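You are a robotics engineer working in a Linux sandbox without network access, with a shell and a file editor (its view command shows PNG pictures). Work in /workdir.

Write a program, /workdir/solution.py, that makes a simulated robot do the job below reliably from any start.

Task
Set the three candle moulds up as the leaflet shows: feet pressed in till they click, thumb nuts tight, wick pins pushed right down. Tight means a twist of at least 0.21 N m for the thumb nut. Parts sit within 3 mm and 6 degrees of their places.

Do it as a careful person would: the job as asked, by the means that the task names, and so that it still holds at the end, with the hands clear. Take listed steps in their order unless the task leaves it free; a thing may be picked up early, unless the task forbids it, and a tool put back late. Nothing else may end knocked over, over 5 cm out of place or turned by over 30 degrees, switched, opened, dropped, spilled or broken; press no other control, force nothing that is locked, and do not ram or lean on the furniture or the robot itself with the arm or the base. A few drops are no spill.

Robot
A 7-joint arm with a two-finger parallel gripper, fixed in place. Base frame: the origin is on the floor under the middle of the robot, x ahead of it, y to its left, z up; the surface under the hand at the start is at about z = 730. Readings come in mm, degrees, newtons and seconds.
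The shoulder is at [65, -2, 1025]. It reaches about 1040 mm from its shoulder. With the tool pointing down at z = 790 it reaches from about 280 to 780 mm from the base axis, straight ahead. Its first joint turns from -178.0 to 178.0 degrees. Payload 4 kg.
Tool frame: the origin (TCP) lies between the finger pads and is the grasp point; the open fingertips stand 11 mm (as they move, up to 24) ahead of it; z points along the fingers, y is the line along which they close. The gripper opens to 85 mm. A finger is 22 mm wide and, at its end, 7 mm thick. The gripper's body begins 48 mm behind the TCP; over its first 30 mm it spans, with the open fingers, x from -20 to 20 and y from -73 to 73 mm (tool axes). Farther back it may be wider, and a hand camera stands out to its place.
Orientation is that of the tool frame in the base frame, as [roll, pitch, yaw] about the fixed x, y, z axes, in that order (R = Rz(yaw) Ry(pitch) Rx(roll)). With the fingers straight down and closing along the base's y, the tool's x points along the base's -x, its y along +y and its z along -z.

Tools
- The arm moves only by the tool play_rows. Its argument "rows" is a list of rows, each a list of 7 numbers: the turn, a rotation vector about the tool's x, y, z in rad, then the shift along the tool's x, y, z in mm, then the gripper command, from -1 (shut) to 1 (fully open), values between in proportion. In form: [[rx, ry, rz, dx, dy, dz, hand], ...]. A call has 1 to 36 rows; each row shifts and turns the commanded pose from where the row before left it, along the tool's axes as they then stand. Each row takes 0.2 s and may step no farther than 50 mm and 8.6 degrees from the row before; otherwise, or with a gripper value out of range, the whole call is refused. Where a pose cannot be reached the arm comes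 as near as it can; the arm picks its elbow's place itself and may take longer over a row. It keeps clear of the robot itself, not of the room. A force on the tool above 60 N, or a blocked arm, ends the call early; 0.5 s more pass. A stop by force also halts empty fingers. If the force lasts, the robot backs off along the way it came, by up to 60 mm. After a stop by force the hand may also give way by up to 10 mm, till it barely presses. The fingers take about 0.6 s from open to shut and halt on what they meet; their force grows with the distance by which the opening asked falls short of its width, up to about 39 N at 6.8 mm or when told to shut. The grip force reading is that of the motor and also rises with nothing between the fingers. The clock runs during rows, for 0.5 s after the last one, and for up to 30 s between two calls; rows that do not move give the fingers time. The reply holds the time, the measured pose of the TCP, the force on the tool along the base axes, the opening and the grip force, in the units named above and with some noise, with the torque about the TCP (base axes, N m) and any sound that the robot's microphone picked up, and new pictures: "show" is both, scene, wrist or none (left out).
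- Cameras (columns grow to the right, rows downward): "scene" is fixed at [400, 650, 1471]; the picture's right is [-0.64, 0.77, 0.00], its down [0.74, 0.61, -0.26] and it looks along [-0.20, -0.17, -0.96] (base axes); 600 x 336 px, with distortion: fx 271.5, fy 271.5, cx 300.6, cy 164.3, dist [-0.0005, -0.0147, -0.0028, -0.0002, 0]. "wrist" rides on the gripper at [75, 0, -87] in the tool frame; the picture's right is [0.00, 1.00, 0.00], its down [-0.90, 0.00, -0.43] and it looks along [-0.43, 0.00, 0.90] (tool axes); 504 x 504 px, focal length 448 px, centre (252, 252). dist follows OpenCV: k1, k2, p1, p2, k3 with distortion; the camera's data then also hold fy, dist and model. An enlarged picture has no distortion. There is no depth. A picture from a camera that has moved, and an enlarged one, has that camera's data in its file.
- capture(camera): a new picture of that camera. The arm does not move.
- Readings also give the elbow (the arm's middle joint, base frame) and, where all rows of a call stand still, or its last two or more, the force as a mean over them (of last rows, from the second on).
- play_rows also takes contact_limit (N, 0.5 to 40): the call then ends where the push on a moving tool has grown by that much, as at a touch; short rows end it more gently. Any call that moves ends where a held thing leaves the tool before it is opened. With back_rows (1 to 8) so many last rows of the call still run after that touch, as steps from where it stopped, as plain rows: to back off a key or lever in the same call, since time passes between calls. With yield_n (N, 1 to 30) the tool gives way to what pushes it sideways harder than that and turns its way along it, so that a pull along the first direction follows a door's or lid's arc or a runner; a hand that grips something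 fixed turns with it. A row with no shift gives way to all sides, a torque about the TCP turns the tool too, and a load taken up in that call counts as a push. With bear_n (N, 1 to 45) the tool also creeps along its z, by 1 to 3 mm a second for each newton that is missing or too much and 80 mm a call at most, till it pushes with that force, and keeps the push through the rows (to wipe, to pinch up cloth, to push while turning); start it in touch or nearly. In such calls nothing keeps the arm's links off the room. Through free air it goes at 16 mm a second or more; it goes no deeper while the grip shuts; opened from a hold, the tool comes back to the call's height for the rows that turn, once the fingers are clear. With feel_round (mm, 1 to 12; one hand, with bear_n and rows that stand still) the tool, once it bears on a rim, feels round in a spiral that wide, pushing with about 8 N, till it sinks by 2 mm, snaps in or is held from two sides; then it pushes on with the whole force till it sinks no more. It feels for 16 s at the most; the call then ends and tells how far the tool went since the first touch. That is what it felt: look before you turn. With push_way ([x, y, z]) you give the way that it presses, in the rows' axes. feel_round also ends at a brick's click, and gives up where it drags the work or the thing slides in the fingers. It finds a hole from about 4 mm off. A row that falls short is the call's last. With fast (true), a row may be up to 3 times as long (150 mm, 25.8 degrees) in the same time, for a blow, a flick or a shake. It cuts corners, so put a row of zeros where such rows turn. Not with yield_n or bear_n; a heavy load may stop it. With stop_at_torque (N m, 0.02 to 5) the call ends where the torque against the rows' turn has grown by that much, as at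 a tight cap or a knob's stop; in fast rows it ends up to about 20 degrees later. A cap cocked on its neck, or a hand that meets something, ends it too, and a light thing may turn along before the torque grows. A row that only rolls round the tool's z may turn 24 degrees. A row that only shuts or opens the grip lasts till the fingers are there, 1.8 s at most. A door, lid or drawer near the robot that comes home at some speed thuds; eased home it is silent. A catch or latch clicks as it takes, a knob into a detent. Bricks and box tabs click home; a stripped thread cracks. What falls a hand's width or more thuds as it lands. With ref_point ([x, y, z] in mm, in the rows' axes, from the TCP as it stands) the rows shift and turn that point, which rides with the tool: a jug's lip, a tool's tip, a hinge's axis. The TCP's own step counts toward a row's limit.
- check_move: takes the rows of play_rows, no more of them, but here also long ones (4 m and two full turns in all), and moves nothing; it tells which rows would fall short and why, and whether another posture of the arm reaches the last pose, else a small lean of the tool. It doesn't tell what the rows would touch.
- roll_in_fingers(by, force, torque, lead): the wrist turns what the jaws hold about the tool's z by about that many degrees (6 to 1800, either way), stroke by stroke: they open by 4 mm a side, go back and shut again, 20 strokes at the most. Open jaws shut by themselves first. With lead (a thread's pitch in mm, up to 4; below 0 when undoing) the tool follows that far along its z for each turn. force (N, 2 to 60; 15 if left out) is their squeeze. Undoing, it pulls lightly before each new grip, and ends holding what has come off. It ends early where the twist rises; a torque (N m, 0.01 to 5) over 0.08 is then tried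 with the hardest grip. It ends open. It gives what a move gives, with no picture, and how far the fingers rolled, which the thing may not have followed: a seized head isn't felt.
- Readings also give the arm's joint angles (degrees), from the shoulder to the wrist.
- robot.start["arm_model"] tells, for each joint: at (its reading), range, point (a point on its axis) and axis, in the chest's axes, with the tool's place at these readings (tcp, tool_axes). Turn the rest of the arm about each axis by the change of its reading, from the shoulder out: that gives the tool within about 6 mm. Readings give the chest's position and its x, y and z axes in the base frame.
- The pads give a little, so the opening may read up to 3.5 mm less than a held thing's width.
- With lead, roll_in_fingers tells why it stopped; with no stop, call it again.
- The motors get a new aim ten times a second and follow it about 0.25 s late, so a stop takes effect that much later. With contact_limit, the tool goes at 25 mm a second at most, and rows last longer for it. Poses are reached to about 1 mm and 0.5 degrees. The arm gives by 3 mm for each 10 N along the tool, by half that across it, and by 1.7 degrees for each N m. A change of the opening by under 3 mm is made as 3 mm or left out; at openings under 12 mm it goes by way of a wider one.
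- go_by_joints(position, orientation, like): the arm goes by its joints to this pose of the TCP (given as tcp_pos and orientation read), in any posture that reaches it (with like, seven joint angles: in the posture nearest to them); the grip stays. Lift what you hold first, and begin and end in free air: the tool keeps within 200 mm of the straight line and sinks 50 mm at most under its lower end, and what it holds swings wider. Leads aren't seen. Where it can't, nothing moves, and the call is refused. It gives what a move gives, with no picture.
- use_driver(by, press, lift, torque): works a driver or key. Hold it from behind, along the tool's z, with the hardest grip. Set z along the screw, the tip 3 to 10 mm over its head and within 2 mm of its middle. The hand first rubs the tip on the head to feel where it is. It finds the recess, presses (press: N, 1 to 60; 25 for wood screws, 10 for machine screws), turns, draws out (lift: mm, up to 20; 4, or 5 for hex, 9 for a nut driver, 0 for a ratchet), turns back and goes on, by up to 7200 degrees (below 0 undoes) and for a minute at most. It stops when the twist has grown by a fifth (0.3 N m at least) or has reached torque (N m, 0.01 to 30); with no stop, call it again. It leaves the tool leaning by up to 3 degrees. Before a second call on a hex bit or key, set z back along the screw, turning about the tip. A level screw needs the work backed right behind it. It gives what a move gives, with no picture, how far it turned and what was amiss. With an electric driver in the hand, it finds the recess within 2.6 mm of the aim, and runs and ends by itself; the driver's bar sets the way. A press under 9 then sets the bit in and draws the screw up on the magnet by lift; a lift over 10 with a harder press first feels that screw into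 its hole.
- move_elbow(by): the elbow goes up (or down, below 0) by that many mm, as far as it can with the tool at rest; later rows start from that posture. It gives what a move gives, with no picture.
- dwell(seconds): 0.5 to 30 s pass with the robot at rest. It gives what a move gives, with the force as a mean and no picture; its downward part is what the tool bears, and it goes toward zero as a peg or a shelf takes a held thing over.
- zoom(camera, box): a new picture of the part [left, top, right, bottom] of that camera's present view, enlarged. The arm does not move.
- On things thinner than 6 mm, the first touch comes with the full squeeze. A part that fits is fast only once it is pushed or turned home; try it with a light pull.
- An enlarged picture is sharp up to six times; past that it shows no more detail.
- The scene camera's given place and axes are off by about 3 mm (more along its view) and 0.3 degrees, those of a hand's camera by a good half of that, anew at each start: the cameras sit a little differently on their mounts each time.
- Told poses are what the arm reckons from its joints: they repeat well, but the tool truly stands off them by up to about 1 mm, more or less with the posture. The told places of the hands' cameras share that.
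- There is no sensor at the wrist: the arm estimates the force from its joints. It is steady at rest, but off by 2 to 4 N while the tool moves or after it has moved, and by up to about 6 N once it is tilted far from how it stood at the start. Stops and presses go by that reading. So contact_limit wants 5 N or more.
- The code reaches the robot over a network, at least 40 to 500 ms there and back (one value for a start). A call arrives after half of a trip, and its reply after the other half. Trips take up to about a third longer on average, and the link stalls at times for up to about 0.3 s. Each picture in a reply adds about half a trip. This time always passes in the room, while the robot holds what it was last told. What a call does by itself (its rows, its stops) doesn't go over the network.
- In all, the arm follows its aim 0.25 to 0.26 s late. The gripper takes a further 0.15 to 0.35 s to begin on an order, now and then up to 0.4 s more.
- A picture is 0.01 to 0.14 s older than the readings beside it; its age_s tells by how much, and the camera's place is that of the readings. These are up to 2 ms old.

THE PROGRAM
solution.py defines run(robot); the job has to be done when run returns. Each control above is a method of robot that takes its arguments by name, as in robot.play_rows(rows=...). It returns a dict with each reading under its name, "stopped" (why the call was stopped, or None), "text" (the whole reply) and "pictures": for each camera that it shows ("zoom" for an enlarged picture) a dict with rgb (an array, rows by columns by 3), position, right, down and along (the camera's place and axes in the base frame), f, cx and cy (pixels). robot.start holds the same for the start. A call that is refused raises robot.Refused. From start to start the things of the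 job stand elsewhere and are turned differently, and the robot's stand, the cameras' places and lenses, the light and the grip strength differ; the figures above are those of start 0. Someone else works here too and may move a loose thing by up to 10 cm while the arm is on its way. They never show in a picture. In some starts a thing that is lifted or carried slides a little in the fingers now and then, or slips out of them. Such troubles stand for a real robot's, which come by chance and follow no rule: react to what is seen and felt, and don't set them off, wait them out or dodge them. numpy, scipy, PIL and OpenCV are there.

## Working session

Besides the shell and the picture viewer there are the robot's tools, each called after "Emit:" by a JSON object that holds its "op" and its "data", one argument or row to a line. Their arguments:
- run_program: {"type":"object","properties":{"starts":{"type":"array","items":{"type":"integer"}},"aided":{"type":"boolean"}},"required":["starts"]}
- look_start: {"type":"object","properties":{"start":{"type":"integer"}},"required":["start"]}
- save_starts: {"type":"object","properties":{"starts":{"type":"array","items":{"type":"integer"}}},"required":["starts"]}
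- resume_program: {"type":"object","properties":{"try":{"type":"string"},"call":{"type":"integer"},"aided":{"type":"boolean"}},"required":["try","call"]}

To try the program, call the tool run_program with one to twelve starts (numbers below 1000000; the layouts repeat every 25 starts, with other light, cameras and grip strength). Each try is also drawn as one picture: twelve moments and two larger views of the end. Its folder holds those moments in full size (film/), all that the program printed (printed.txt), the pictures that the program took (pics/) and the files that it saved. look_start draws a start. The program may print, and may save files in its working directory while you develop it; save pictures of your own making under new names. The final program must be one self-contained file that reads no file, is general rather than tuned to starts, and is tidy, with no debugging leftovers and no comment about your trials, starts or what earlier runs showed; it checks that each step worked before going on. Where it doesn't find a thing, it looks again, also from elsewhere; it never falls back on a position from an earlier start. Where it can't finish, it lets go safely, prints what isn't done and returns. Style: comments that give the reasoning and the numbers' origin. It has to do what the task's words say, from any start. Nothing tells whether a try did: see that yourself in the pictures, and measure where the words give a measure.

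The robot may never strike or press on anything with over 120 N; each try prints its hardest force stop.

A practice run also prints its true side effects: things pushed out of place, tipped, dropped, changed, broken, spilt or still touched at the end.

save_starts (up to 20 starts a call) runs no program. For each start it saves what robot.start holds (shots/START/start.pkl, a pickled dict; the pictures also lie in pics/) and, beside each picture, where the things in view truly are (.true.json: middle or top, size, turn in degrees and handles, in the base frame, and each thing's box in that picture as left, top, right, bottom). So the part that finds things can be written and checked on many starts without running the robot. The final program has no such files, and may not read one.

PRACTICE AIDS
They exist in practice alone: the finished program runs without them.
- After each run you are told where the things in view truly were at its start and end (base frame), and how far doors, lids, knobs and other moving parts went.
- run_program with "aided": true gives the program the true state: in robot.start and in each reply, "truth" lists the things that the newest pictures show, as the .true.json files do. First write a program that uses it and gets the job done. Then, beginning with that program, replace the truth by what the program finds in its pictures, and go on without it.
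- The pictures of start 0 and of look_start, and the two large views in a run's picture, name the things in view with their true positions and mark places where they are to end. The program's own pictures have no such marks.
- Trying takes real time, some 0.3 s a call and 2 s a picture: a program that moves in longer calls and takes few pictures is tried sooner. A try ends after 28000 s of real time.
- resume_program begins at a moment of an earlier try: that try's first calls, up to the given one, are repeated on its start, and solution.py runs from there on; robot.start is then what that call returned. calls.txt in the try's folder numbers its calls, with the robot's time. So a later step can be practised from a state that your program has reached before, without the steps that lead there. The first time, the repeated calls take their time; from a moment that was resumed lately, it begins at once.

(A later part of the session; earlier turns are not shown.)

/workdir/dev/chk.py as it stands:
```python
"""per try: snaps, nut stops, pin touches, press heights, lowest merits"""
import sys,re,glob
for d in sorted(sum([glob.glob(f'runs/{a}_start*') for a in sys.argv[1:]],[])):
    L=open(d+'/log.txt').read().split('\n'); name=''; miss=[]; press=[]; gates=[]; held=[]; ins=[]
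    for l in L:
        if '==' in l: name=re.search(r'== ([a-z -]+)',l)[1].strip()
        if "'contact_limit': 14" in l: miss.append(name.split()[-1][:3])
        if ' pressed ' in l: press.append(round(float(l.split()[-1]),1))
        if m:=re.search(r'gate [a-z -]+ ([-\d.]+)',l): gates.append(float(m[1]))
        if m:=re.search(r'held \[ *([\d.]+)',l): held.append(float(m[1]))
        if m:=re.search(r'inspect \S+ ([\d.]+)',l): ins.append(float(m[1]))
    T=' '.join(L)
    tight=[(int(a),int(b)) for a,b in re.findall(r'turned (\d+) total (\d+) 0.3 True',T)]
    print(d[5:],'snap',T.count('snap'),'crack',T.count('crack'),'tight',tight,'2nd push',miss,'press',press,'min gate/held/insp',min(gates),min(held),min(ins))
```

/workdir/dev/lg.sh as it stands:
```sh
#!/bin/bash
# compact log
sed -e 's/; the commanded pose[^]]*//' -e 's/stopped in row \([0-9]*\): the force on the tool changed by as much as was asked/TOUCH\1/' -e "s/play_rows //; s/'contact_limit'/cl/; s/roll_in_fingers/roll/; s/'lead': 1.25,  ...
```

```bash
cd /workdir && python dev/chk.py 058 && dev/lg.sh 058_start260 200 | head -150
```

```text
058_start250 snap 3 crack 0 tight [(7, 2193), (8, 2193), (7, 2194), (8, 2224), (7, 2195), (8, 2285), (7, 2196), (8, 2316), (7, 2197), (8, 2317)] 2nd push [] press [-0.1, 0.1, 0.7, -0.6, -0.2, -0.2] min gate/held/insp 0.67 0.61 0.64
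058_start253 snap 4 crack 0 tight [(7, 2194), (8, 2193), (8, 2216), (7, 2195), (8, 2227)] 2nd push ['bri'] press [-0.3, 0.2, -0.0, -0.5, 0.5, 0.0] min gate/held/insp 0.67 0.85 0.71
058_start254 snap 3 crack 0 tight [(7, 2193), (8, 2223), (7, 2194), (8, 2240)] 2nd push [] press [-0.3, 0.0, 0.2, -0.3, -0.5, -1.0] min gate/held/insp 0.12 0.6 0.72
058_start256 snap 3 crack 0 tight [(7, 2194), (8, 2224), (7, 2196), (8, 2226)] 2nd push [] press [-0.4, -0.1, -0.4, -1.1, 0.0, -0.8] min gate/held/insp 0.55 0.81 0.73
058_start258 snap 3 crack 0 tight [(7, 2194), (8, 2223), (7, 2195), (8, 2224)] 2nd push ['bri', 'bri', 'bri'] press [0.1, -0.1, 0.6, -0.1, 0.0, -0.4] min gate/held/insp -0.13 0.63 0.71
058_start260 snap 3 crack 0 tight [(8, 2172), (7, 2223), (8, 2173), (7, 2225)] 2nd push ['pin', 'pin', 'pin'] press [-0.1, 0.3, -0.1, -0.8, -0.1, -1.0] min gate/held/insp 0.26 0.2 0.66
058_start262 snap 3 crack 0 tight [(8, 2173), (7, 2209), (8, 2174), (7, 2219)] 2nd push [] press [-0.1, 1.0, 1.1, -1.0, -1.3, -0.1] min gate/held/insp 0.55 0.66 0.77
058_start264 snap 3 crack 0 tight [(7, 2193), (8, 2223), (7, 2194), (8, 2224)] 2nd push ['bri'] press [-0.3, -0.2, 0.1, -1.4, -1.1, -0.6] min gate/held/insp 0.17 0.59 0.75
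058_start266 snap 3 crack 0 tight [(7, 2193), (8, 2214), (7, 2194), (8, 2216)] 2nd push [] press [0.2, 0.0, -0.0, -0.4, -0.7, -0.1] min gate/held/insp 0.7 0.65 0.72
058_start267 snap 3 crack 0 tight [(7, 2198), (8, 2193), (8, 2209), (7, 2199)] 2nd push [] press [0.0, 0.2, 0.3, -0.5, -1.3, -0.8] min gate/held/insp 0.08 0.51 0.69
058_start269 snap 3 crack 0 tight [(7, 2193), (8, 2194), (7, 2194), (8, 2195)] 2nd push [] press [0.3, -0.1, 0.2, -0.9, -0.6, 0.8] min gate/held/insp -0.09 0.64 0.68
058_start271 snap 3 crack 0 tight [(7, 2193), (8, 2223), (7, 2194), (8, 2224)] 2nd push [] press [-0.9, -0.4, -1.1, -1.6, -1.3, -1.7] min gate/held/insp 0.65 0.63 0.7
 3 7 flat 0.93 [552. 367.9 739. ] y-90.0 t0.0
 5 12 flat 0.94 [552.3 368.6 739. ] y-89.9 t0.0
 29 55 flat 0.82 [521.2 368.9 730. ] y90.1 t0.0
 29 55 find round foot 8 [(0.88, [618, 576, 753], 0)] 4s 
 29 55 find wick pin 8 [(0.78, [655, 371, 800], 1)] 3s 
 29 55 find wick pin 8 [(0.74, [655, 429, 799], 1)] 2s 
 29 55 find wick pin 8 [(0.72, [655, 308, 800], 1)] 1s 
 29 55 find thumb nut 8 [(0.83, [382, 410, 747], 0)] 5s 
 29 55 find thumb nut 8 [(0.8, [354, 237, 747], 0)] 6s 
 29 55 find six-sided foot 8 [(0.85, [377, 568, 753], 0)] 3s 
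 29 55 find square foot 8 [(0.85, [505, 629, 753], 0)] 5s 
 29 55 find bridge 8 [(0.93, [449, 369, 746], 0)] 50s 
 29 55 find round tube 8 [(0.77, [404, 182, 779], 0)] 6s 
 29 55 find six-sided tube 8 [(0.8, [539, 122, 779], 0)] 12s 
 29 55 find square tube 8 [(0.78, [661, 155, 779], 0)] 16s 
 29 55 stock mount [-0.44 0.85 0.59] [550.9 369. 739. ] y-90.0 t0.0 15321
 29 55 == square foot [505.1 629.1 739. ] y56.6 t0.0 real 181s
 29 55 grasp (0.0, 15.0, 0.0, 6.0, 0.0) staged lean 15
 32 88 gate square foot 0.88 moved [-0.5 -0. -0. ] tilt 0.0 v1
 38 95 took 48.9
 39 96 * {} [505.4, 631.4, 815.1] F [-0.8, -1.0, 0.3] w 38.1 [stopped in row 1: the held thing left the tool]
 39 96 !! TROUBLE Trouble(the square foot slipped out) check:1471 < travel:1484 < hover:1722 < set_down:1734 < install:1869 < finish:2007 < attend_to:1991
 46 105 find square foot 2 [(0.86, [509, 637, 753], 0)] 1s [v2, v3]
 46 105 grasp (0.0, 15.0, 0.0, 6.0, 0.0) staged lean 15
 49 111 gate square foot 0.86 moved [-0.5 0.3 0. ] tilt 0.0 v4
 55 119 took 48.9
 57 122 held [ 0.89 234. ] slid [-0.3 -0.4 -0.1] 0.3 [v5]
 60 127 * {cl: 5} [502.4, 610.7, 765.4] F [-0.7, -1.1, 0.6] w 48.9 [TOUCH5]
 62 129 grasp (0.0, -15.0, 1.0, 0.0, 0.0) direct lean 15
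 65 137 gate square foot 0.88 moved [-0.1 -0.2 0. ] tilt 0.0 v6
 71 144 took 48.9
 74 157 held [ 0.91 285. ] slid [ 0.1 -0.4 3.1] 1.1 [v7]
 78 160 held [ 0.91 285. ] slid [ 0. -0. -0.] 0.0 [v8]
 82 163 glide miss [ 0.18 -0.52 1.68] 0.48
 86 166 plate [ 1. 348.] moved [0.7 1. 0.4] v9
 86 166 inspect 1.91 0.93 [ 0.6 -0. 1.9] y-179.9 t0.1 v10
 92 180 * {cl: 15} [551.8, 443.5, 804.0] F [-0.3, -2.3, 1.8] w 24.0 [TOUCH11]
 93 183 * {cl: 25} [551.9, 443.0, 803.1] F [0.2, -2.4, 1.4] w 23.5 [heard: snap, TOUCH11]
 95 186 pressed -0.1
 96 186 inspect 0.19 0.94 [-0.2 0.1 0.2] y179.9 t0.2 v11
 96 186 == round foot [618. 576.2 739. ] y-0.5 t0.0 real 251s
 96 186 grasp (0.0, 15.0, 1.0, 0.0, 0.0) direct lean 15
 99 192 gate round foot 0.91 moved [-0.3 0. -0. ] tilt 0.0 v12
 105 200 took 52.9
 107 204 held [ 0.94 298. ] slid [ 0.1 -0.4 0.9] 0.3 [v13]
 111 207 held [ 0.93 299. ] slid [-0. -0. 0.] 0.1 [v14]
 115 210 glide miss [-0.14 0. 1.64] 0.35
 119 214 inspect 1.27 0.94 [ 0.2 -0.2 1.3] y134.9 t0.1 v15
 125 223 * {cl: 15} [550.9, 370.4, 804.3] F [-0.9, -1.1, 1.7] w 23.5 [TOUCH9]
 126 226 * {cl: 25} [550.4, 370.2, 803.1] F [-0.7, -3.4, 2.5] w 23.5 [heard: snap, TOUCH11]
 128 228 pressed 0.28
 129 228 inspect -0.01 0.9 [-0.1 0.1 -0. ] y135.0 t0.4 v16
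 129 228 == six-sided foot [377.3 568.1 739. ] y57.4 t0.0 real 280s
 129 228 grasp (0.0, -15.0, 1.0, 0.0, 0.0) direct lean 15
 132 235 gate six-sided foot 0.87 moved [-0.2 -0.1 0. ] tilt 0.0 v17
 138 243 took 52.9
 140 248 held [ 0.89 272. ] slid [ 1.1 -0.4 4.6] 1.8 [v18]
 144 251 held [ 0.86 272. ] slid [ 0. -0. 0.] 0.1 [v19]
 148 254 glide miss [-0.58 0.1 1.3 ] 0.44
 152 258 inspect 1.76 0.95 [-0.6 0.1 1.8] y60.4 t0.1 v20
 158 272 * {cl: 15} [552.3, 293.6, 804.2] F [0.2, -0.9, 1.6] w 24.0 [TOUCH10]
 159 275 * {cl: 25} [552.5, 293.6, 803.2] F [-0.3, -2.1, 1.9] w 24.0 [heard: snap, TOUCH9]
 161 277 pressed -0.1
 162 277 inspect 0.42 0.87 [ 0.2 -0. 0.4] y60.6 t0.1 v21
 162 277 == square tube [660.9 155.1 739. ] y69.9 t0.0 real 309s
 162 277 grasp (0.0, 0.0, 0.0, 0.0, 0.0) direct lean 0
 165 285 gate square tube 0.26 moved [-3. 7.3 -0. ] tilt 0.0 v22
 169 293 find square tube 2 [(0.79, [600, 157, 779], 0)] 1s [v23, v24]
 169 293 grasp (0.0, 0.0, 0.0, 0.0, 0.0) direct lean 0
 172 298 gate square tube 0.92 moved [-0. 0.3 -0. ] tilt 0.0 v25
 178 306 took 42.9
 180 311 held [ 0.93 176. ] slid [-0.3 -0.3 -0.2] 0.4 [v26]
 184 313 held [ 0.88 176. ] slid [-0. -0. -0.] 0.0 [v27]
 188 317 glide miss [ 0.66 -0. 1.97] 0.34
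 189 319 * {cl: 6} [550.0, 444.9, 840.4] F [1.0, -0.6, -0.3] w 42.9 [TOUCH11]
 192 322 plate [ 0.88 718. ] moved [-1.3 0.2 -0.3] v28
 192 322 inspect 0.45 0.93 [ 0.2 -0.1 0.4] y-179.7 t0.1 v29
 192 322 == round tube [403.8 182.1 739. ] y-0.7 t0.0 real 334s
 192 322 grasp (0.0, 0.0, 0.0, 0.0, 0.0) direct lean 0
 195 328 gate round tube 0.83 moved [ 0.1 0.1 -0. ] tilt 0.0 v30
 201 335 took 47.5
 203 340 held [ 0.96 167. ] slid [-0.9 -0.4 0.6] 0.2 [v31]
 207 342 held [ 0.94 167. ] slid [-0. -0. 0.1] 0.0 [v32]
 211 346 glide miss [ 0.47 -0.2 1.31] 0.3
 212 348 * {cl: 6} [550.6, 370.3, 839.8] F [0.0, -1.5, 0.1] w 47.5 [TOUCH10]
 215 351 inspect -0.27 0.95 [-0. 0.4 -0.3] y179.9 t0.2 v33
 215 351 == six-sided tube [538.9 122.2 739. ] y19.1 t0.0 real 353s
 215 351 grasp (0.0, 0.0, 0.0, 0.0, 0.0) direct lean 0
 218 356 gate six-sided tube 0.88 moved [-0.2 0.1 -0. ] tilt 0.0 v34
 224 364 took 46.7
 226 369 held [ 0.97 222. ] slid [-0.2 -0.3 0.6] 0.4 [v35]
 230 372 held [ 0.97 222. ] slid [-0. -0. 0.] 0.1 [v36]
 234 375 glide miss [0.09 0.03 2.57] 0.43
 235 377 * {cl: 6} [550.4, 294.8, 840.2] F [-1.6, -0.1, 0.5] w 46.7 [TOUCH10]
 238 380 inspect 0.84 0.94 [0.2 0.3 0.8] y-179.7 t0.1 v37
 238 380 == bridge [449.3 369.1 739. ] y90.0 t0.0 real 372s
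 238 380 grasp (0.0, 0.0, 0.0, 0.0, 0.0) direct lean 0
 241 384 gate bridge 0.87 moved [-0.6 -0.3 0. ] tilt 0.0 v38
 247 392 * {} [447.9, 369.6, 816.1] F [0.5, -2.2, -0.1] w 0.0 [stopped in row 6: the held thing left the tool]
 247 392 !! TROUBLE Trouble(the bridge slipped out) check:1471 < take:1711 < install:1866 < finish:2007 < attend_to:1991
 254 402 find bridge 2 [(0.86, [445, 369, 746], 0)] 0s [v39, v40]
 254 402 grasp (0.0, 0.0, 0.0, 0.0, 0.0) direct lean 0
 257 410 gate bridge 0.87 moved [0.1 0.2 0. ] tilt 0.0 v41
 263 418 took 24.0
 265 425 held [ 0.81 93. ] slid [ 0.5 -0.3 0. ] 0.3 [v42]
 269 427 held [ 0.89 91. ] slid [ 0.3 -0.1 -0.5] 0.5 [v43]
 273 431 glide miss [ 0.64 -0.13 1.46] 0.41
 274 435 * {cl: 6} [550.5, 368.8, 875.5] F [-0.5, -1.8, 1.1] w 24.0 [TOUCH20]
 277 438 inspect 1.37 0.94 [-0.3 0.1 1.4] y0.2 t0.5 v44
 277 438 == thumb nut [382. 410. 739.] y20.2 t0.0 real 407s
 277 438 grasp (0.0, 7.5, 0.0, 0.0, 0.0) direct lean 7
 280 443 gate thumb nut 0.57 moved [ 0. -0.2 0. ] tilt 0.0 v45
 286 450 took 28.9
 288 454 held [ 0.92 143. ] slid [ 0.2 -0.4 -1.3] 4.4 [v46]
 292 456 held [ 0.9 143. ] slid [-0.1 0. 0.1] 2.0 [v47]
 296 460 glide miss [ 0.68 -0.28 1.92] 0.19
 297 462 * {cl: 6} [550.3, 492.5, 896.0] F [-0.3, -0.5, 1.0] w 28.9 [TOUCH10]
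 300 465 inspect 8.12 0.74 [-0.7 -0. 8.1] y91.4 t0.2 v48
 303 470 inspect 7.78 0.88 [-0.6 0.2 7.8] y91.6 t0.3 v49
 307 474 glide miss [ 0.34 -0.66 0.49] 0.23
 308 534 * roll {by: 750.0, torque: 0.08, lead: 1.25} [550.7, 494.2, 898.3] F [0.6, 0.4, -0.6] w 44.3 [fingers rolled: 750.0, strokes: 6]
 310 536 turned 7 total 750 0.08 False
 313 540 inspect 5.22 0.91 [-0.7 0.3 5.2] y61.1 t0.4 v50
 317 544 glide miss [0.41 0.9 0.33] 0.13
 318 604 * roll {by: 750.0, torque: 0.08, lead: 1.25} [550.8, 493.5, 895.0] F [-0.6, -0.6, 0.0] w 44.3 [fingers rolled: 750.0, strokes: 6]
 320 606 turned 7 total 1500 0.08 False
 323 609 inspect 2.91 0.9 [-0.7 0.2 2.9] y30.7 t0.3 v51
 327 614 glide miss [-0.09 -0.82 0.55] 0.12
 328 661 * roll {by: 602.4, torque: 0.08, lead: 1.25} [551.0, 493.8, 893.0] F [-0.4, -0.3, -0.3] w 44.3 [fingers rolled: 602.0, strokes: 5]
 330 663 turned 7 total 2102 0.08 False
 333 668 inspect 0.88 0.84 [-0.6 0.2 0.9] y148.6 t0.5 v52
 333 668 == thumb nut [353.9 237.1 739. ] y-24.7 t0.0 real 551s
 333 668 grasp (0.0, 0.0, 0.0, 0.0, 0.0) direct lean 0
 336 674 gate thumb nut 0.72 moved [-0.1 0.3 0. ] tilt 0.0 v53
 342 681 took 28.9
 343 683 * {} [362.1, 238.4, 938.0] F [-1.0, -1.3, -0.5] w 0.0 [heard: thud, stopped in row 6: the held thing left the tool]
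 343 683 !! TROUBLE Trouble(the thumb nut slipped out) check:1471 < travel:1484 < hover:1722 < put_in:1788 < install:1872 < finish:2007 < attend_to:1991
 350 692 find thumb nut 2 [(0.66, [329, 186, 738], 0), (0.62, [329, 186, 738], 0), (0.6, [329, 186, 738], 0), (0.6, [329, 186, 738], 0)] 7s [v54, v55]
 350 692 grasp (0.0, 0.0, 0.0, 0.0, 0.0) direct lean 0
 353 704 gate thumb nut 0.55 moved [ 0.9 0.5 -0. ] tilt 0.0 v56
 359 711 took 29.2
 361 716 held [ 0.88 144. ] slid [-1.6 -0.4 4. ] 1.0 [v57]
 365 718 held [ 0.9 144. ] slid [-0.2 -0. 0.3] 0.3 [v58]
 369 722 glide miss [ 0.01 -0.34 2.77] 0.4
 370 726 * {cl: 6} [550.5, 247.8, 889.2] F [-1.2, -0.1, 0.7] w 29.2 [TOUCH16]
 373 728 inspect None 0.73 [-0.5 0.2 -3.7] y-60.1 t1.5 v59
 373 728 !! TROUBLE Trouble(the thumb nut doesnt sit in its place) inspect:1834 < _inspect:2147 < install:1873 < finish:2007 < attend_to:1991
 379 737 find thumb nut 2 [(0.69, [551, 245, 864], 1)] 0s [v60, v61]
 379 737 grasp (0.0, 0.0, 0.0, 0.0, 0.0) direct lean 1
 382 746 gate thumb nut 0.63 moved [ 0. -0.5 1.5] tilt 180.0 v62
```

```bash
cd /workdir && dev/lg.sh 058_start260 200 | tail -n +150
```

```text
 382 746 gate thumb nut 0.63 moved [ 0. -0.5 1.5] tilt 180.0 v62
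 382 746 grasp (0.0, -135.0, 0.0, 0.0, 0.0) staged lean 45
 385 764 gate thumb nut 0.52 moved [-0.2 -1.6 4. ] tilt 0.0 v63
 385 764 grasp (0.0, 0.0, 0.0, 0.0, 0.0) direct lean 0
 388 769 gate thumb nut 0.63 moved [ 0.4 1.5 -4. ] tilt 180.0 v64
 388 769 grasp (0.0, -142.5, 0.0, 0.0, 0.0) staged lean 38
 391 789 gate thumb nut 0.66 moved [-0.1 -0.6 4. ] tilt 0.0 v65
 391 789 grasp (0.0, 0.0, 0.0, 0.0, 0.0) direct lean 0
 394 794 gate thumb nut 0.61 moved [ 0.2 1.6 -3.8] tilt 1.5 v66
 400 801 took 28.9
 402 803 held [ 0.91 142. ] slid [-0.8 -0.4 1. ] 1.0 [v67]
 406 805 held [ 0.88 142. ] slid [-0.1 -0. 0.3] 0.3 [v68]
 410 808 glide miss [-0.58 0.42 1.36] 0.28
 411 812 * {cl: 6} [550.6, 246.7, 886.1] F [-0.7, -1.0, 0.8] w 28.9 [TOUCH15]
 414 814 inspect None 0.68 [-0.7 0.3 -3.9] y-60.1 t1.0 v69
 414 814 !! TROUBLE Trouble(the thumb nut doesnt sit in its place) inspect:1834 < _inspect:2147 < install:1873 < finish:2007 < attend_to:1991
 420 824 find thumb nut 2 [(0.73, [551, 245, 865], 0)] 0s [v70, v71]
 420 824 grasp (0.0, 0.0, 0.0, 0.0, 0.0) direct lean 0
 423 833 gate thumb nut 0.61 moved [ 0. -0.3 0.9] tilt 180.0 v72
 423 833 grasp (0.0, -135.0, 0.0, 0.0, 0.0) staged lean 45
 426 851 gate thumb nut 0.54 moved [ 0. -1.7 4. ] tilt 0.0 v73
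 426 851 grasp (0.0, 0.0, 0.0, 0.0, 0.0) direct lean 0
 429 856 gate thumb nut 0.64 moved [-0.1 2.5 -4.3] tilt 1.7 v74
 435 863 took 29.2
 437 865 held [ 0.9 144. ] slid [-0.5 -0.5 -0. ] 0.5 [v75]
 441 867 held [ 0.9 144. ] slid [ 0. -0. -0.] 0.3 [v76]
 445 870 glide miss [-0.56 0.49 1.64] 0.17
 446 874 * {cl: 6} [550.4, 246.4, 885.1] F [-0.2, 0.7, 0.8] w 29.2 [TOUCH15]
 449 877 inspect None 0.71 [-0.5 -0.1 -4. ] y-119.8 t0.9 v77
 449 877 !! TROUBLE Trouble(the thumb nut doesnt sit in its place) inspect:1834 < _inspect:2147 < install:1873 < finish:2007 < attend_to:1991
 455 886 find thumb nut 2 [(0.72, [551, 245, 865], 1)] 0s [v78, v79]
 455 886 grasp (0.0, 0.0, 0.0, 0.0, 0.0) direct lean 1
 458 896 gate thumb nut 0.61 moved [-0.2 -0.3 0.8] tilt 180.0 v80
 458 896 grasp (0.0, -127.5, 0.0, 6.0, 0.0) staged lean 52
 461 918 gate thumb nut 0.55 moved [-0.1 -2.4 4. ] tilt 0.0 v81
 461 918 grasp (0.0, 0.0, 0.0, 0.0, 0.0) direct lean 0
 464 923 gate thumb nut 0.61 moved [ 0.3 2.5 -4. ] tilt 180.0 v82
 464 923 grasp (0.0, -135.0, 0.0, 0.0, 0.0) staged lean 45
 467 941 gate thumb nut 0.58 moved [-0.2 -1.9 4. ] tilt 0.0 v83
 467 941 grasp (0.0, 0.0, 0.0, 0.0, 0.0) direct lean 0
 470 946 gate thumb nut 0.61 moved [-0.2 1.9 -4.4] tilt 1.5 v84
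 470 946 !! TROUBLE Trouble(the thumb nut cant be made out) take:1697 < install:1866 < finish:2007 < attend_to:1991
 476 955 find thumb nut 2 [(0.74, [551, 245, 865], 4)] 0s [v85, v86]
 476 955 == thumb nut [551.5 245.5 857.2] y-118.6 t4.0 real 777s
 476 955 grasp (0.0, 7.5, 0.0, 0.0, 0.0) direct lean 10
 479 965 gate thumb nut 0.6 moved [-0.1 -0.5 0.8] tilt 180.0 v87
 479 965 grasp (0.0, -135.0, 0.0, 0.0, 0.0) staged lean 45
 482 983 gate thumb nut 0.51 moved [-0.3 -1.7 4. ] tilt 0.0 v88
 482 983 grasp (0.0, 0.0, 0.0, 0.0, 0.0) direct lean 0
 485 988 gate thumb nut 0.62 moved [ 0.3 2.3 -4.4] tilt 1.3 v89
 491 995 took 28.9
 493 997 held [ 0.9 144. ] slid [ 0.1 -0.4 0.7] 0.8 [v90]
 497 1000 held [ 0.88 142. ] slid [-0. -0. 0.1] 0.3 [v91]
 501 1003 glide miss [ 0.31 -0.01 1.13] 0.38
 502 1007 * {cl: 6} [550.8, 245.4, 885.7] F [-0.9, 0.1, -0.5] w 28.9 [TOUCH15]
 505 1009 inspect None 0.73 [-0.4 0.1 -3.8] y-150.0 t1.3 v92
 505 1009 !! TROUBLE Trouble(the thumb nut doesnt sit in its place) inspect:1834 < _inspect:2147 < install:1873 < finish:2007 < attend_to:1991
 511 1018 find thumb nut 2 [(0.72, [551, 245, 865], 0)] 1s [v93, v94]
 511 1018 grasp (0.0, 0.0, 0.0, 0.0, 0.0) direct lean 0
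 514 1028 gate thumb nut 0.65 moved [ 0.1 -0.3 1.1] tilt 180.0 v95
 514 1028 grasp (0.0, -142.5, 0.0, 0.0, 0.0) staged lean 37
 517 1046 gate thumb nut 0.62 moved [-0.2 -1.1 4. ] tilt 0.0 v96
 517 1046 grasp (0.0, 0.0, 0.0, 0.0, 0.0) direct lean 0
 520 1051 gate thumb nut 0.61 moved [ 0.2 0.7 -4. ] tilt 180.0 v97
 520 1051 grasp (0.0, -135.0, 0.0, 0.0, 0.0) staged lean 45
 523 1068 gate thumb nut 0.61 moved [-0.2 -1.3 4. ] tilt 0.0 v98
 523 1068 grasp (0.0, 0.0, 0.0, 0.0, 0.0) direct lean 0
 526 1073 gate thumb nut 0.49 moved [ 0.5 3.7 -0. ] tilt 0.0 v99
 530 1080 find thumb nut 2 [(0.71, [551, 245, 865], 4)] 2s [v100, v101]
 530 1080 !! TROUBLE Trouble(the thumb nut cant be made out) take:1697 < install:1866 < finish:2007 < attend_to:1991
 535 1088 find thumb nut 2 [(0.74, [551, 245, 865], 3)] 0s [v102, v103]
 535 1088 grasp (0.0, -7.5, 1.0, 0.0, 0.0) direct lean 6
 538 1100 gate thumb nut 0.6 moved [ 0.3 -0.7 0.5] tilt 180.0 v104
 538 1100 grasp (0.0, -142.5, 0.0, 0.0, 0.0) staged lean 37
 541 1116 gate thumb nut 0.63 moved [-0.2 -0.9 4. ] tilt 0.0 v105
 541 1116 grasp (0.0, 0.0, 0.0, 0.0, 0.0) direct lean 0
 544 1121 gate thumb nut 0.63 moved [ 0.1 0.8 -4. ] tilt 180.0 v106
 544 1121 grasp (0.0, -142.5, 0.0, 0.0, 0.0) staged lean 37
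 547 1139 gate thumb nut 0.6 moved [-0.2 -0.5 4. ] tilt 0.0 v107
 547 1139 grasp (0.0, 0.0, 0.0, 0.0, 0.0) direct lean 0
 550 1144 gate thumb nut 0.63 moved [ 0.3 1.4 -3.4] tilt 1.7 v108
 556 1151 took 28.9
 558 1153 held [ 0.88 143. ] slid [ 0. -0.4 1.2] 0.9 [v109]
 562 1156 held [ 0.87 142. ] slid [-0. -0. 0.1] 0.2 [v110]
 566 1159 glide miss [-0.69 -0.25 1.88] 0.32
 567 1162 * {cl: 6} [550.0, 245.5, 886.4] F [-0.7, 0.3, 1.3] w 28.9 [TOUCH14]
 570 1165 inspect None 0.66 [-0.4 -0.4 -3.6] y-30.0 t1.1 v111
 570 1165 !! TROUBLE Trouble(the thumb nut doesnt sit in its place) inspect:1834 < _inspect:2147 < install:1873 < finish:2007 < attend_to:1991
 576 1174 find thumb nut 2 [(0.72, [550, 245, 865], 1)] 0s [v112, v113]
 576 1174 grasp (0.0, 0.0, 1.0, 0.0, 0.0) direct lean 1
 579 1186 gate thumb nut 0.61 moved [0. 0.3 0.2] tilt 1.1 v114
 585 1193 took 28.9
 587 1197 held [ 0.86 143. ] slid [ 0.2 -0.4 -0.3] 0.7 [v115]
 591 1199 held [ 0.87 142. ] slid [ 0. -0. 0.] 0.1 [v116]
 595 1203 glide miss [ 0.2 -0.25 1.71] 0.34
 596 1207 * {cl: 6} [550.1, 245.7, 887.6] F [0.1, -1.7, -0.6] w 28.9 [TOUCH15]
 599 1209 inspect None 0.66 [-0.1 0.6 -3.5] y-121.4 t0.5 v117
 599 1209 !! TROUBLE Trouble(the thumb nut doesnt sit in its place) inspect:1834 < _inspect:2147 < install:1873 < finish:2007 < attend_to:1991
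 605 1217 find thumb nut 2 [(0.73, [551, 245, 865], 1)] 1s [v118, v119]
 605 1217 grasp (0.0, 0.0, 2.0, 0.0, 0.0) staged lean 1
 608 1228 gate thumb nut 0.6 moved [0.3 0.2 0.1] tilt 0.7 v120
 614 1236 took 29.2
 616 1243 held [ 0.76 144. ] slid [ 0.1 -0.3 -0. ] 0.7 [v121]
 621 1250 grasp (0.0, 0.0, 1.0, 0.0, 0.0) direct lean 0
 624 1258 gate thumb nut 0.75 moved [-0.5 0.6 0.3] tilt 180.0 v122
 624 1258 grasp (0.0, 135.0, 2.0, -9.0, 0.0) staged lean 45
 627 1280 gate thumb nut 0.62 moved [0.4 0.3 0. ] tilt 180.0 v123
 633 1288 took 29.2
 635 1294 held [ 0.7 131. ] slid [ 1.8 -0.3 1.6] 0.8 [v124]
 638 1300 * {cl: 5} [426.6, 248.0, 763.5] F [2.3, -0.2, -0.1] w 28.9 [TOUCH5]
 640 1302 grasp (0.0, -37.5, 2.0, 0.0, 0.0) staged lean 53
 644 1322 gate thumb nut 0.63 moved [0.9 0.6 0.2] tilt 88.2 v125
 650 1329 took 28.9
 652 1335 held [ 0.75 167. ] slid [ 0.2 -0.4 -0.2] 1.9 [v126]
 655 1341 * {cl: 5} [404.7, 321.5, 767.0] F [-1.2, -1.0, 0.4] w 28.9 [TOUCH5]
 657 1343 grasp (0.0, 0.0, 0.0, 0.0, 0.0) direct lean 0
 660 1350 gate thumb nut 0.71 moved [ 0.1 -1. -0.6] tilt 0.0 v127
 666 1357 took 28.9
 668 1363 held [ 0.94 144. ] slid [ 0. -0.4 0.6] 0.9 [v128]
 672 1365 held [ 0.96 142. ] slid [-0. -0. 0.] 0.5 [v129]
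 676 1369 glide miss [-0.1 -0.34 2.19] 0.33
 677 1371 * {cl: 6} [550.3, 246.4, 898.1] F [-0.3, -0.8, 0.2] w 28.9 [TOUCH9]
 680 1373 inspect 7.56 0.79 [-0.4 -0. 7.6] y180.0 t1.0 v130
 683 1379 inspect 7.31 0.92 [-0.3 0.3 7.3] y-179.1 t0.4 v131
 687 1382 glide miss [0.1 0.1 0.26] 0.42
 688 1443 * roll {by: 750.0, torque: 0.08, lead: 1.25} [550.7, 246.1, 898.1] F [-0.7, -0.7, 0.0] w 44.3 [fingers rolled: 750.0, strokes: 6]
 690 1445 turned 8 total 750 0.08 False
 693 1448 inspect 4.62 0.9 [-0.3 0.3 4.6] y150.4 t0.2 v132
 697 1452 glide miss [-0.04 -0.03 -0.12] 0.45
 698 1511 * roll {by: 750.0, torque: 0.08, lead: 1.25} [549.8, 245.8, 896.3] F [0.0, -0.8, -1.3] w 44.3 [fingers rolled: 750.0, strokes: 6]
 700 1513 turned 8 total 1500 0.08 False
 703 1516 inspect 1.9 0.9 [-0.2 0.3 1.9] y120.5 t0.4 v133
 707 1520 glide miss [0.13 0.14 0.08] 0.13
 708 1567 * roll {by: 602.4, torque: 0.08, lead: 1.25} [550.4, 246.1, 894.0] F [-0.7, -1.8, 0.8] w 44.3 [fingers rolled: 602.0, strokes: 5]
 710 1569 turned 8 total 2102 0.08 False
 713 1573 inspect 0.11 0.87 [-0.3 0.5 0.1] y-122.5 t0.4 v134
 713 1573 == thumb nut [551.7 493.9 863.6] y58.3 t0.0 real 1291s
 716 1578 inspect 0.35 0.85 [-0.5 0.1 0.4] y148.6 t0.3 v135
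 720 1582 glide miss [-0.01 0.26 -0.22] 0.38
 721 1588 * roll {by: 30.0, torque: 0.3, lead: 1.25} [550.5, 493.6, 892.5] F [-0.6, -1.0, -0.8] w 44.0 [fingers rolled: 30.0, strokes: 1]
 723 1589 turned 7 total 2132 0.3 False
 726 1593 inspect 0.06 0.89 [-0.3 0.5 0.1] y-122.5 t0.5 v136
 730 1597 glide miss [0.11 0.39 0.27] 0.51
 731 1603 * roll {by: 30.0, torque: 0.3, lead: 1.25} [550.0, 245.9, 893.3] F [-1.0, -1.6, 0.5] w 44.3 [fingers rolled: 30.0, strokes: 1]
 733 1604 turned 8 total 2132 0.3 False
 736 1608 inspect 0.38 0.85 [-0.5 0.2 0.4] y118.6 t0.4 v137
 740 1612 glide miss [0.62 0.17 0.12] 0.33
 741 1618 * roll {by: 30.0, torque: 0.3, lead: 1.25} [550.6, 494.0, 892.8] F [-0.7, -0.7, -0.4] w 44.3 [fingers rolled: 30.0, strokes: 1]
 743 1620 turned 7 total 2162 0.3 False
 746 1624 inspect -0.03 0.84 [-0.3 0.5 -0. ] y-152.2 t0.3 v138
 750 1627 glide miss [0.17 0.06 0.04] 0.49
 751 1633 * roll {by: 30.0, torque: 0.3, lead: 1.25} [550.1, 245.8, 893.5] F [-1.0, -2.1, -0.6] w 44.3 [fingers rolled: 30.0, strokes: 1]
 753 1635 turned 8 total 2162 0.3 False
 756 1639 inspect 0.18 0.85 [-0.4 0.1 0.2] y88.8 t0.6 v139
 760 1643 glide miss [ 0.05 -0.82 -0.03] 0.47
 761 1648 * roll {by: 30.0, torque: 0.3, lead: 1.25} [550.3, 493.3, 892.3] F [-0.1, -2.2, -0.1] w 44.0 [fingers rolled: 30.0, strokes: 1]
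 763 1650 turned 7 total 2192 0.3 False
 766 1654 inspect -0.09 0.9 [-0.3 0.5 -0.1] y177.9 t0.4 v140
 770 1658 glide miss [ 0.35 -0.04 0.18] 0.07
 771 1671 * roll {by: 30.0, torque: 0.3, lead: 1.25} [549.1, 245.5, 893.1] F [-0.5, -0.8, -0.7] w 44.3 [fingers rolled: 10.0, strokes: 2, stopped: the twist at the wrist rose to the torque asked for]
 773 1672 turned 8 total 2172 0.3 True
 776 1676 inspect 0.25 0.84 [-0.5 0.2 0.2] y59.0 t0.5 v141
 780 1680 glide miss [-0.24 0.1 -0.48] 0.15
 781 1687 * roll {by: 30.0, torque: 0.3, lead: 1.25} [550.1, 493.5, 892.3] F [-0.1, -0.7, -0.3] w 44.3 [fingers rolled: 30.0, strokes: 1]
 783 1689 turned 7 total 2222 0.3 False
 786 1692 inspect 0.4 0.83 [-0.6 0.3 0.4] y29.7 t0.6 v142
 790 1696 glide miss [0.11 0.14 0.1 ] 0.24
 791 1708 * roll {by: 30.0, torque: 0.3, lead: 1.25} [550.3, 493.5, 891.6] F [-0.5, -1.6, 1.0] w 44.0 [fingers rolled: 1.0, strokes: 2, stopped: the twist at the wrist rose to the torque asked for]
 793 1710 turned 7 total 2223 0.3 True
 796 1714 inspect 0.01 0.8 [-0.2 0.5 0. ] y159.1 t0.3 v143
 800 1718 glide miss [0.34 0.22 0.06] 0.31
 801 1729 * roll {by: 30.0, torque: 0.3, lead: 1.25} [550.0, 245.9, 893.0] F [0.7, -1.4, 0.1] w 44.3 [fingers rolled: 1.0, strokes: 2, stopped: the twist at the wrist rose to the torque asked for]
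 803 1731 turned 8 total 2173 0.3 True
 806 1735 inspect 0.35 0.8 [-0.7 0.3 0.4] y21.6 t0.3 v144
 810 1739 glide miss [-0.13 -0.18 -0.03] 0.23
 811 1750 * roll {by: 30.0, torque: 0.3, lead: 1.25} [550.4, 493.5, 892.6] F [-2.9, -1.2, 0.3] w 44.3 [fingers rolled: 2.0, strokes: 2, stopped: the twist at the wrist rose to the torque asked for]
 813 1752 turned 7 total 2225 0.3 True
 813 1752 == wick pin [656.1 370.3 739. ] y-89.2 t0.9 real 1398s
 813 1752 grasp (0.0, 7.5, 0.0, 0.0, 0.0) direct lean 7
 816 1758 gate wick pin 0.65 moved [-0.5 -0.1 0. ] tilt 0.3 v145
 822 1766 took 14.9
 825 1768 held [ 0.89 181. ] slid [ 0. -0.4 2.4] 1.4 [v146, v147]
 830 1771 held [ 0.84 183. ] slid [ 0.3 0. -0.3] 0.1 [v148, v149]
 834 1775 glide miss [0.1 0.03 2.83] 0.4
 836 1787 * {cl: 6} [550.3, 441.0, 891.6] F [3.7, -1.2, 2.3] w 15.1 [TOUCH18]
 839 1790 inspect -0.37 0.83 [ 0.3 0.3 -0.4] y-0.2 t0.4 v150
 845 1798 * {cl: 12} [550.8, 444.6, 906.5] F [0.6, -1.0, 0.3] w 0.0 [TOUCH10]
 847 1801 pressed -0.77
 847 1801 == wick pin [656. 428.8 739. ] y-90.1 t0.9 real 1431s
 847 1801 grasp (0.0, 15.0, 0.0, 0.0, 0.0) direct lean 15
 850 1807 gate wick pin 0.68 moved [-0.3 -1.8 0. ] tilt 0.1 v151
 856 1814 took 14.9
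 859 1817 held [ 0.83 171. ] slid [-0.8 -0.2 2.7] 3.5 [v152, v153]
 864 1820 held [ 0.79 174. ] slid [-0.8 -0.1 1. ] 1.8 [v154, v155]
 868 1824 glide miss [-0.08 -0.02 2.31] 0.29
 869 1826 * {cl: 6} [549.8, 368.0, 990.1] F [-1.1, -1.1, 2.1] w 14.9 [TOUCH8]
 870 1828 * {cl: 14} [551.8, 370.7, 989.1] F [0.0, -1.3, -0.1] w 14.9 [TOUCH10]
 873 1830 held [ 0.56 162. ] slid [-0.5 -0. 0.3] 1.6 [v156, v157]
 878 1833 held [ 0.64 159. ] slid [-0.3 0. 0.5] 0.2 [v158, v159]
 882 1837 glide miss [0.16 0.17 2.26] 0.38
 883 1839 * {cl: 6} [549.3, 368.0, 989.0] F [0.3, -1.5, 0.0] w 14.9 [TOUCH8]
 884 1841 * {cl: 14} [551.1, 370.4, 987.9] F [-1.2, -1.1, 1.1] w 14.9 [TOUCH8]
 887 1842 held [ 0.2 159. ] slid [0. 0. 0.] 0.0 [v160, v161]
 887 1842 !! TROUBLE Trouble(the wick pin doesnt show in the fingers) measure_held:1647 < _held:2125 < sight:1777 < put_in:1794 < install:1872 < finish:2007 < attend_to:1991
 891 1848 held [ 0.52 124. ] slid [-0.3 0. 0.3] 3.3 [v162, v163]
 896 1851 held [ 0.49 129. ] slid [ 0.1 -0. -0. ] 0.7 [v164, v165]
 900 1854 glide miss [-0.32 0.84 1.27] 0.19
 901 1857 * {cl: 6} [547.5, 370.8, 987.8] F [-0.8, -0.7, 0.1] w 14.9 [TOUCH8]
 902 1861 * {cl: 14} [547.3, 371.0, 960.5] F [-3.6, -1.9, 1.5] w 14.9 [TOUCH21]
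 905 1863 held [ 0.22 131. ] slid [0. 0. 0.] 0.0 [v166, v167]
 905 1863 !! TROUBLE Trouble(the wick pin doesnt show in the fingers) measure_held:1647 < _held:2125 < sight:1777 < put_in:1794 < finish:2002 < attend_to:1991
 909 1870 held [ 0.62 88. ] slid [-0.7 -0. 3.9] 11.3 [v168, v169]
 914 1873 held [ 0.91 116. ] slid [ 4.1 -0. -6.4] 0.1 [v170, v171]
 918 1876 glide miss [ 0.18 -0.24 2.38] 0.14
 920 1888 * {cl: 6} [550.4, 360.1, 889.5] F [-0.1, -1.3, -0.4] w 14.9 [TOUCH19]
 923 1891 inspect 0.2 1.0 [-0.1 -0.2 0.2] y22.5 t0.2 v172
 929 1900 * {cl: 12} [550.0, 369.6, 906.8] F [-0.5, -1.0, 0.2] w 0.0 [TOUCH9]
 931 1903 pressed -0.15
 931 1903 == wick pin [655.9 308.3 739. ] y-90.4 t1.0 real 1507s
 931 1903 grasp (0.0, 0.0, 0.0, 0.0, 0.0) direct lean 1
 934 1913 gate wick pin 0.79 moved [ 0.3 -0. -0. ] tilt 1.2 v173
 940 1920 took 14.9
 943 1923 held [ 0.91 224. ] slid [-0.1 -0.3 0.8] 0.4 [v174, v175]
 948 1926 held [ 0.93 226. ] slid [-0.1 0. 0.1] 0.0 [v176, v177]
 952 1929 glide miss [-0.17 -0.47 2.15] 0.3
 954 1942 * {cl: 6} [550.2, 295.0, 890.9] F [0.1, -0.2, 1.7] w 14.9 [TOUCH19]
 957 1944 inspect -0.19 0.93 [ 0.1 0.1 -0.2] y-0.0 t0.2 v178
 963 1953 * {cl: 12} [550.0, 295.4, 906.6] F [0.0, -2.4, 1.0] w 0.0 [TOUCH9]
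 965 1955 pressed -0.98
```

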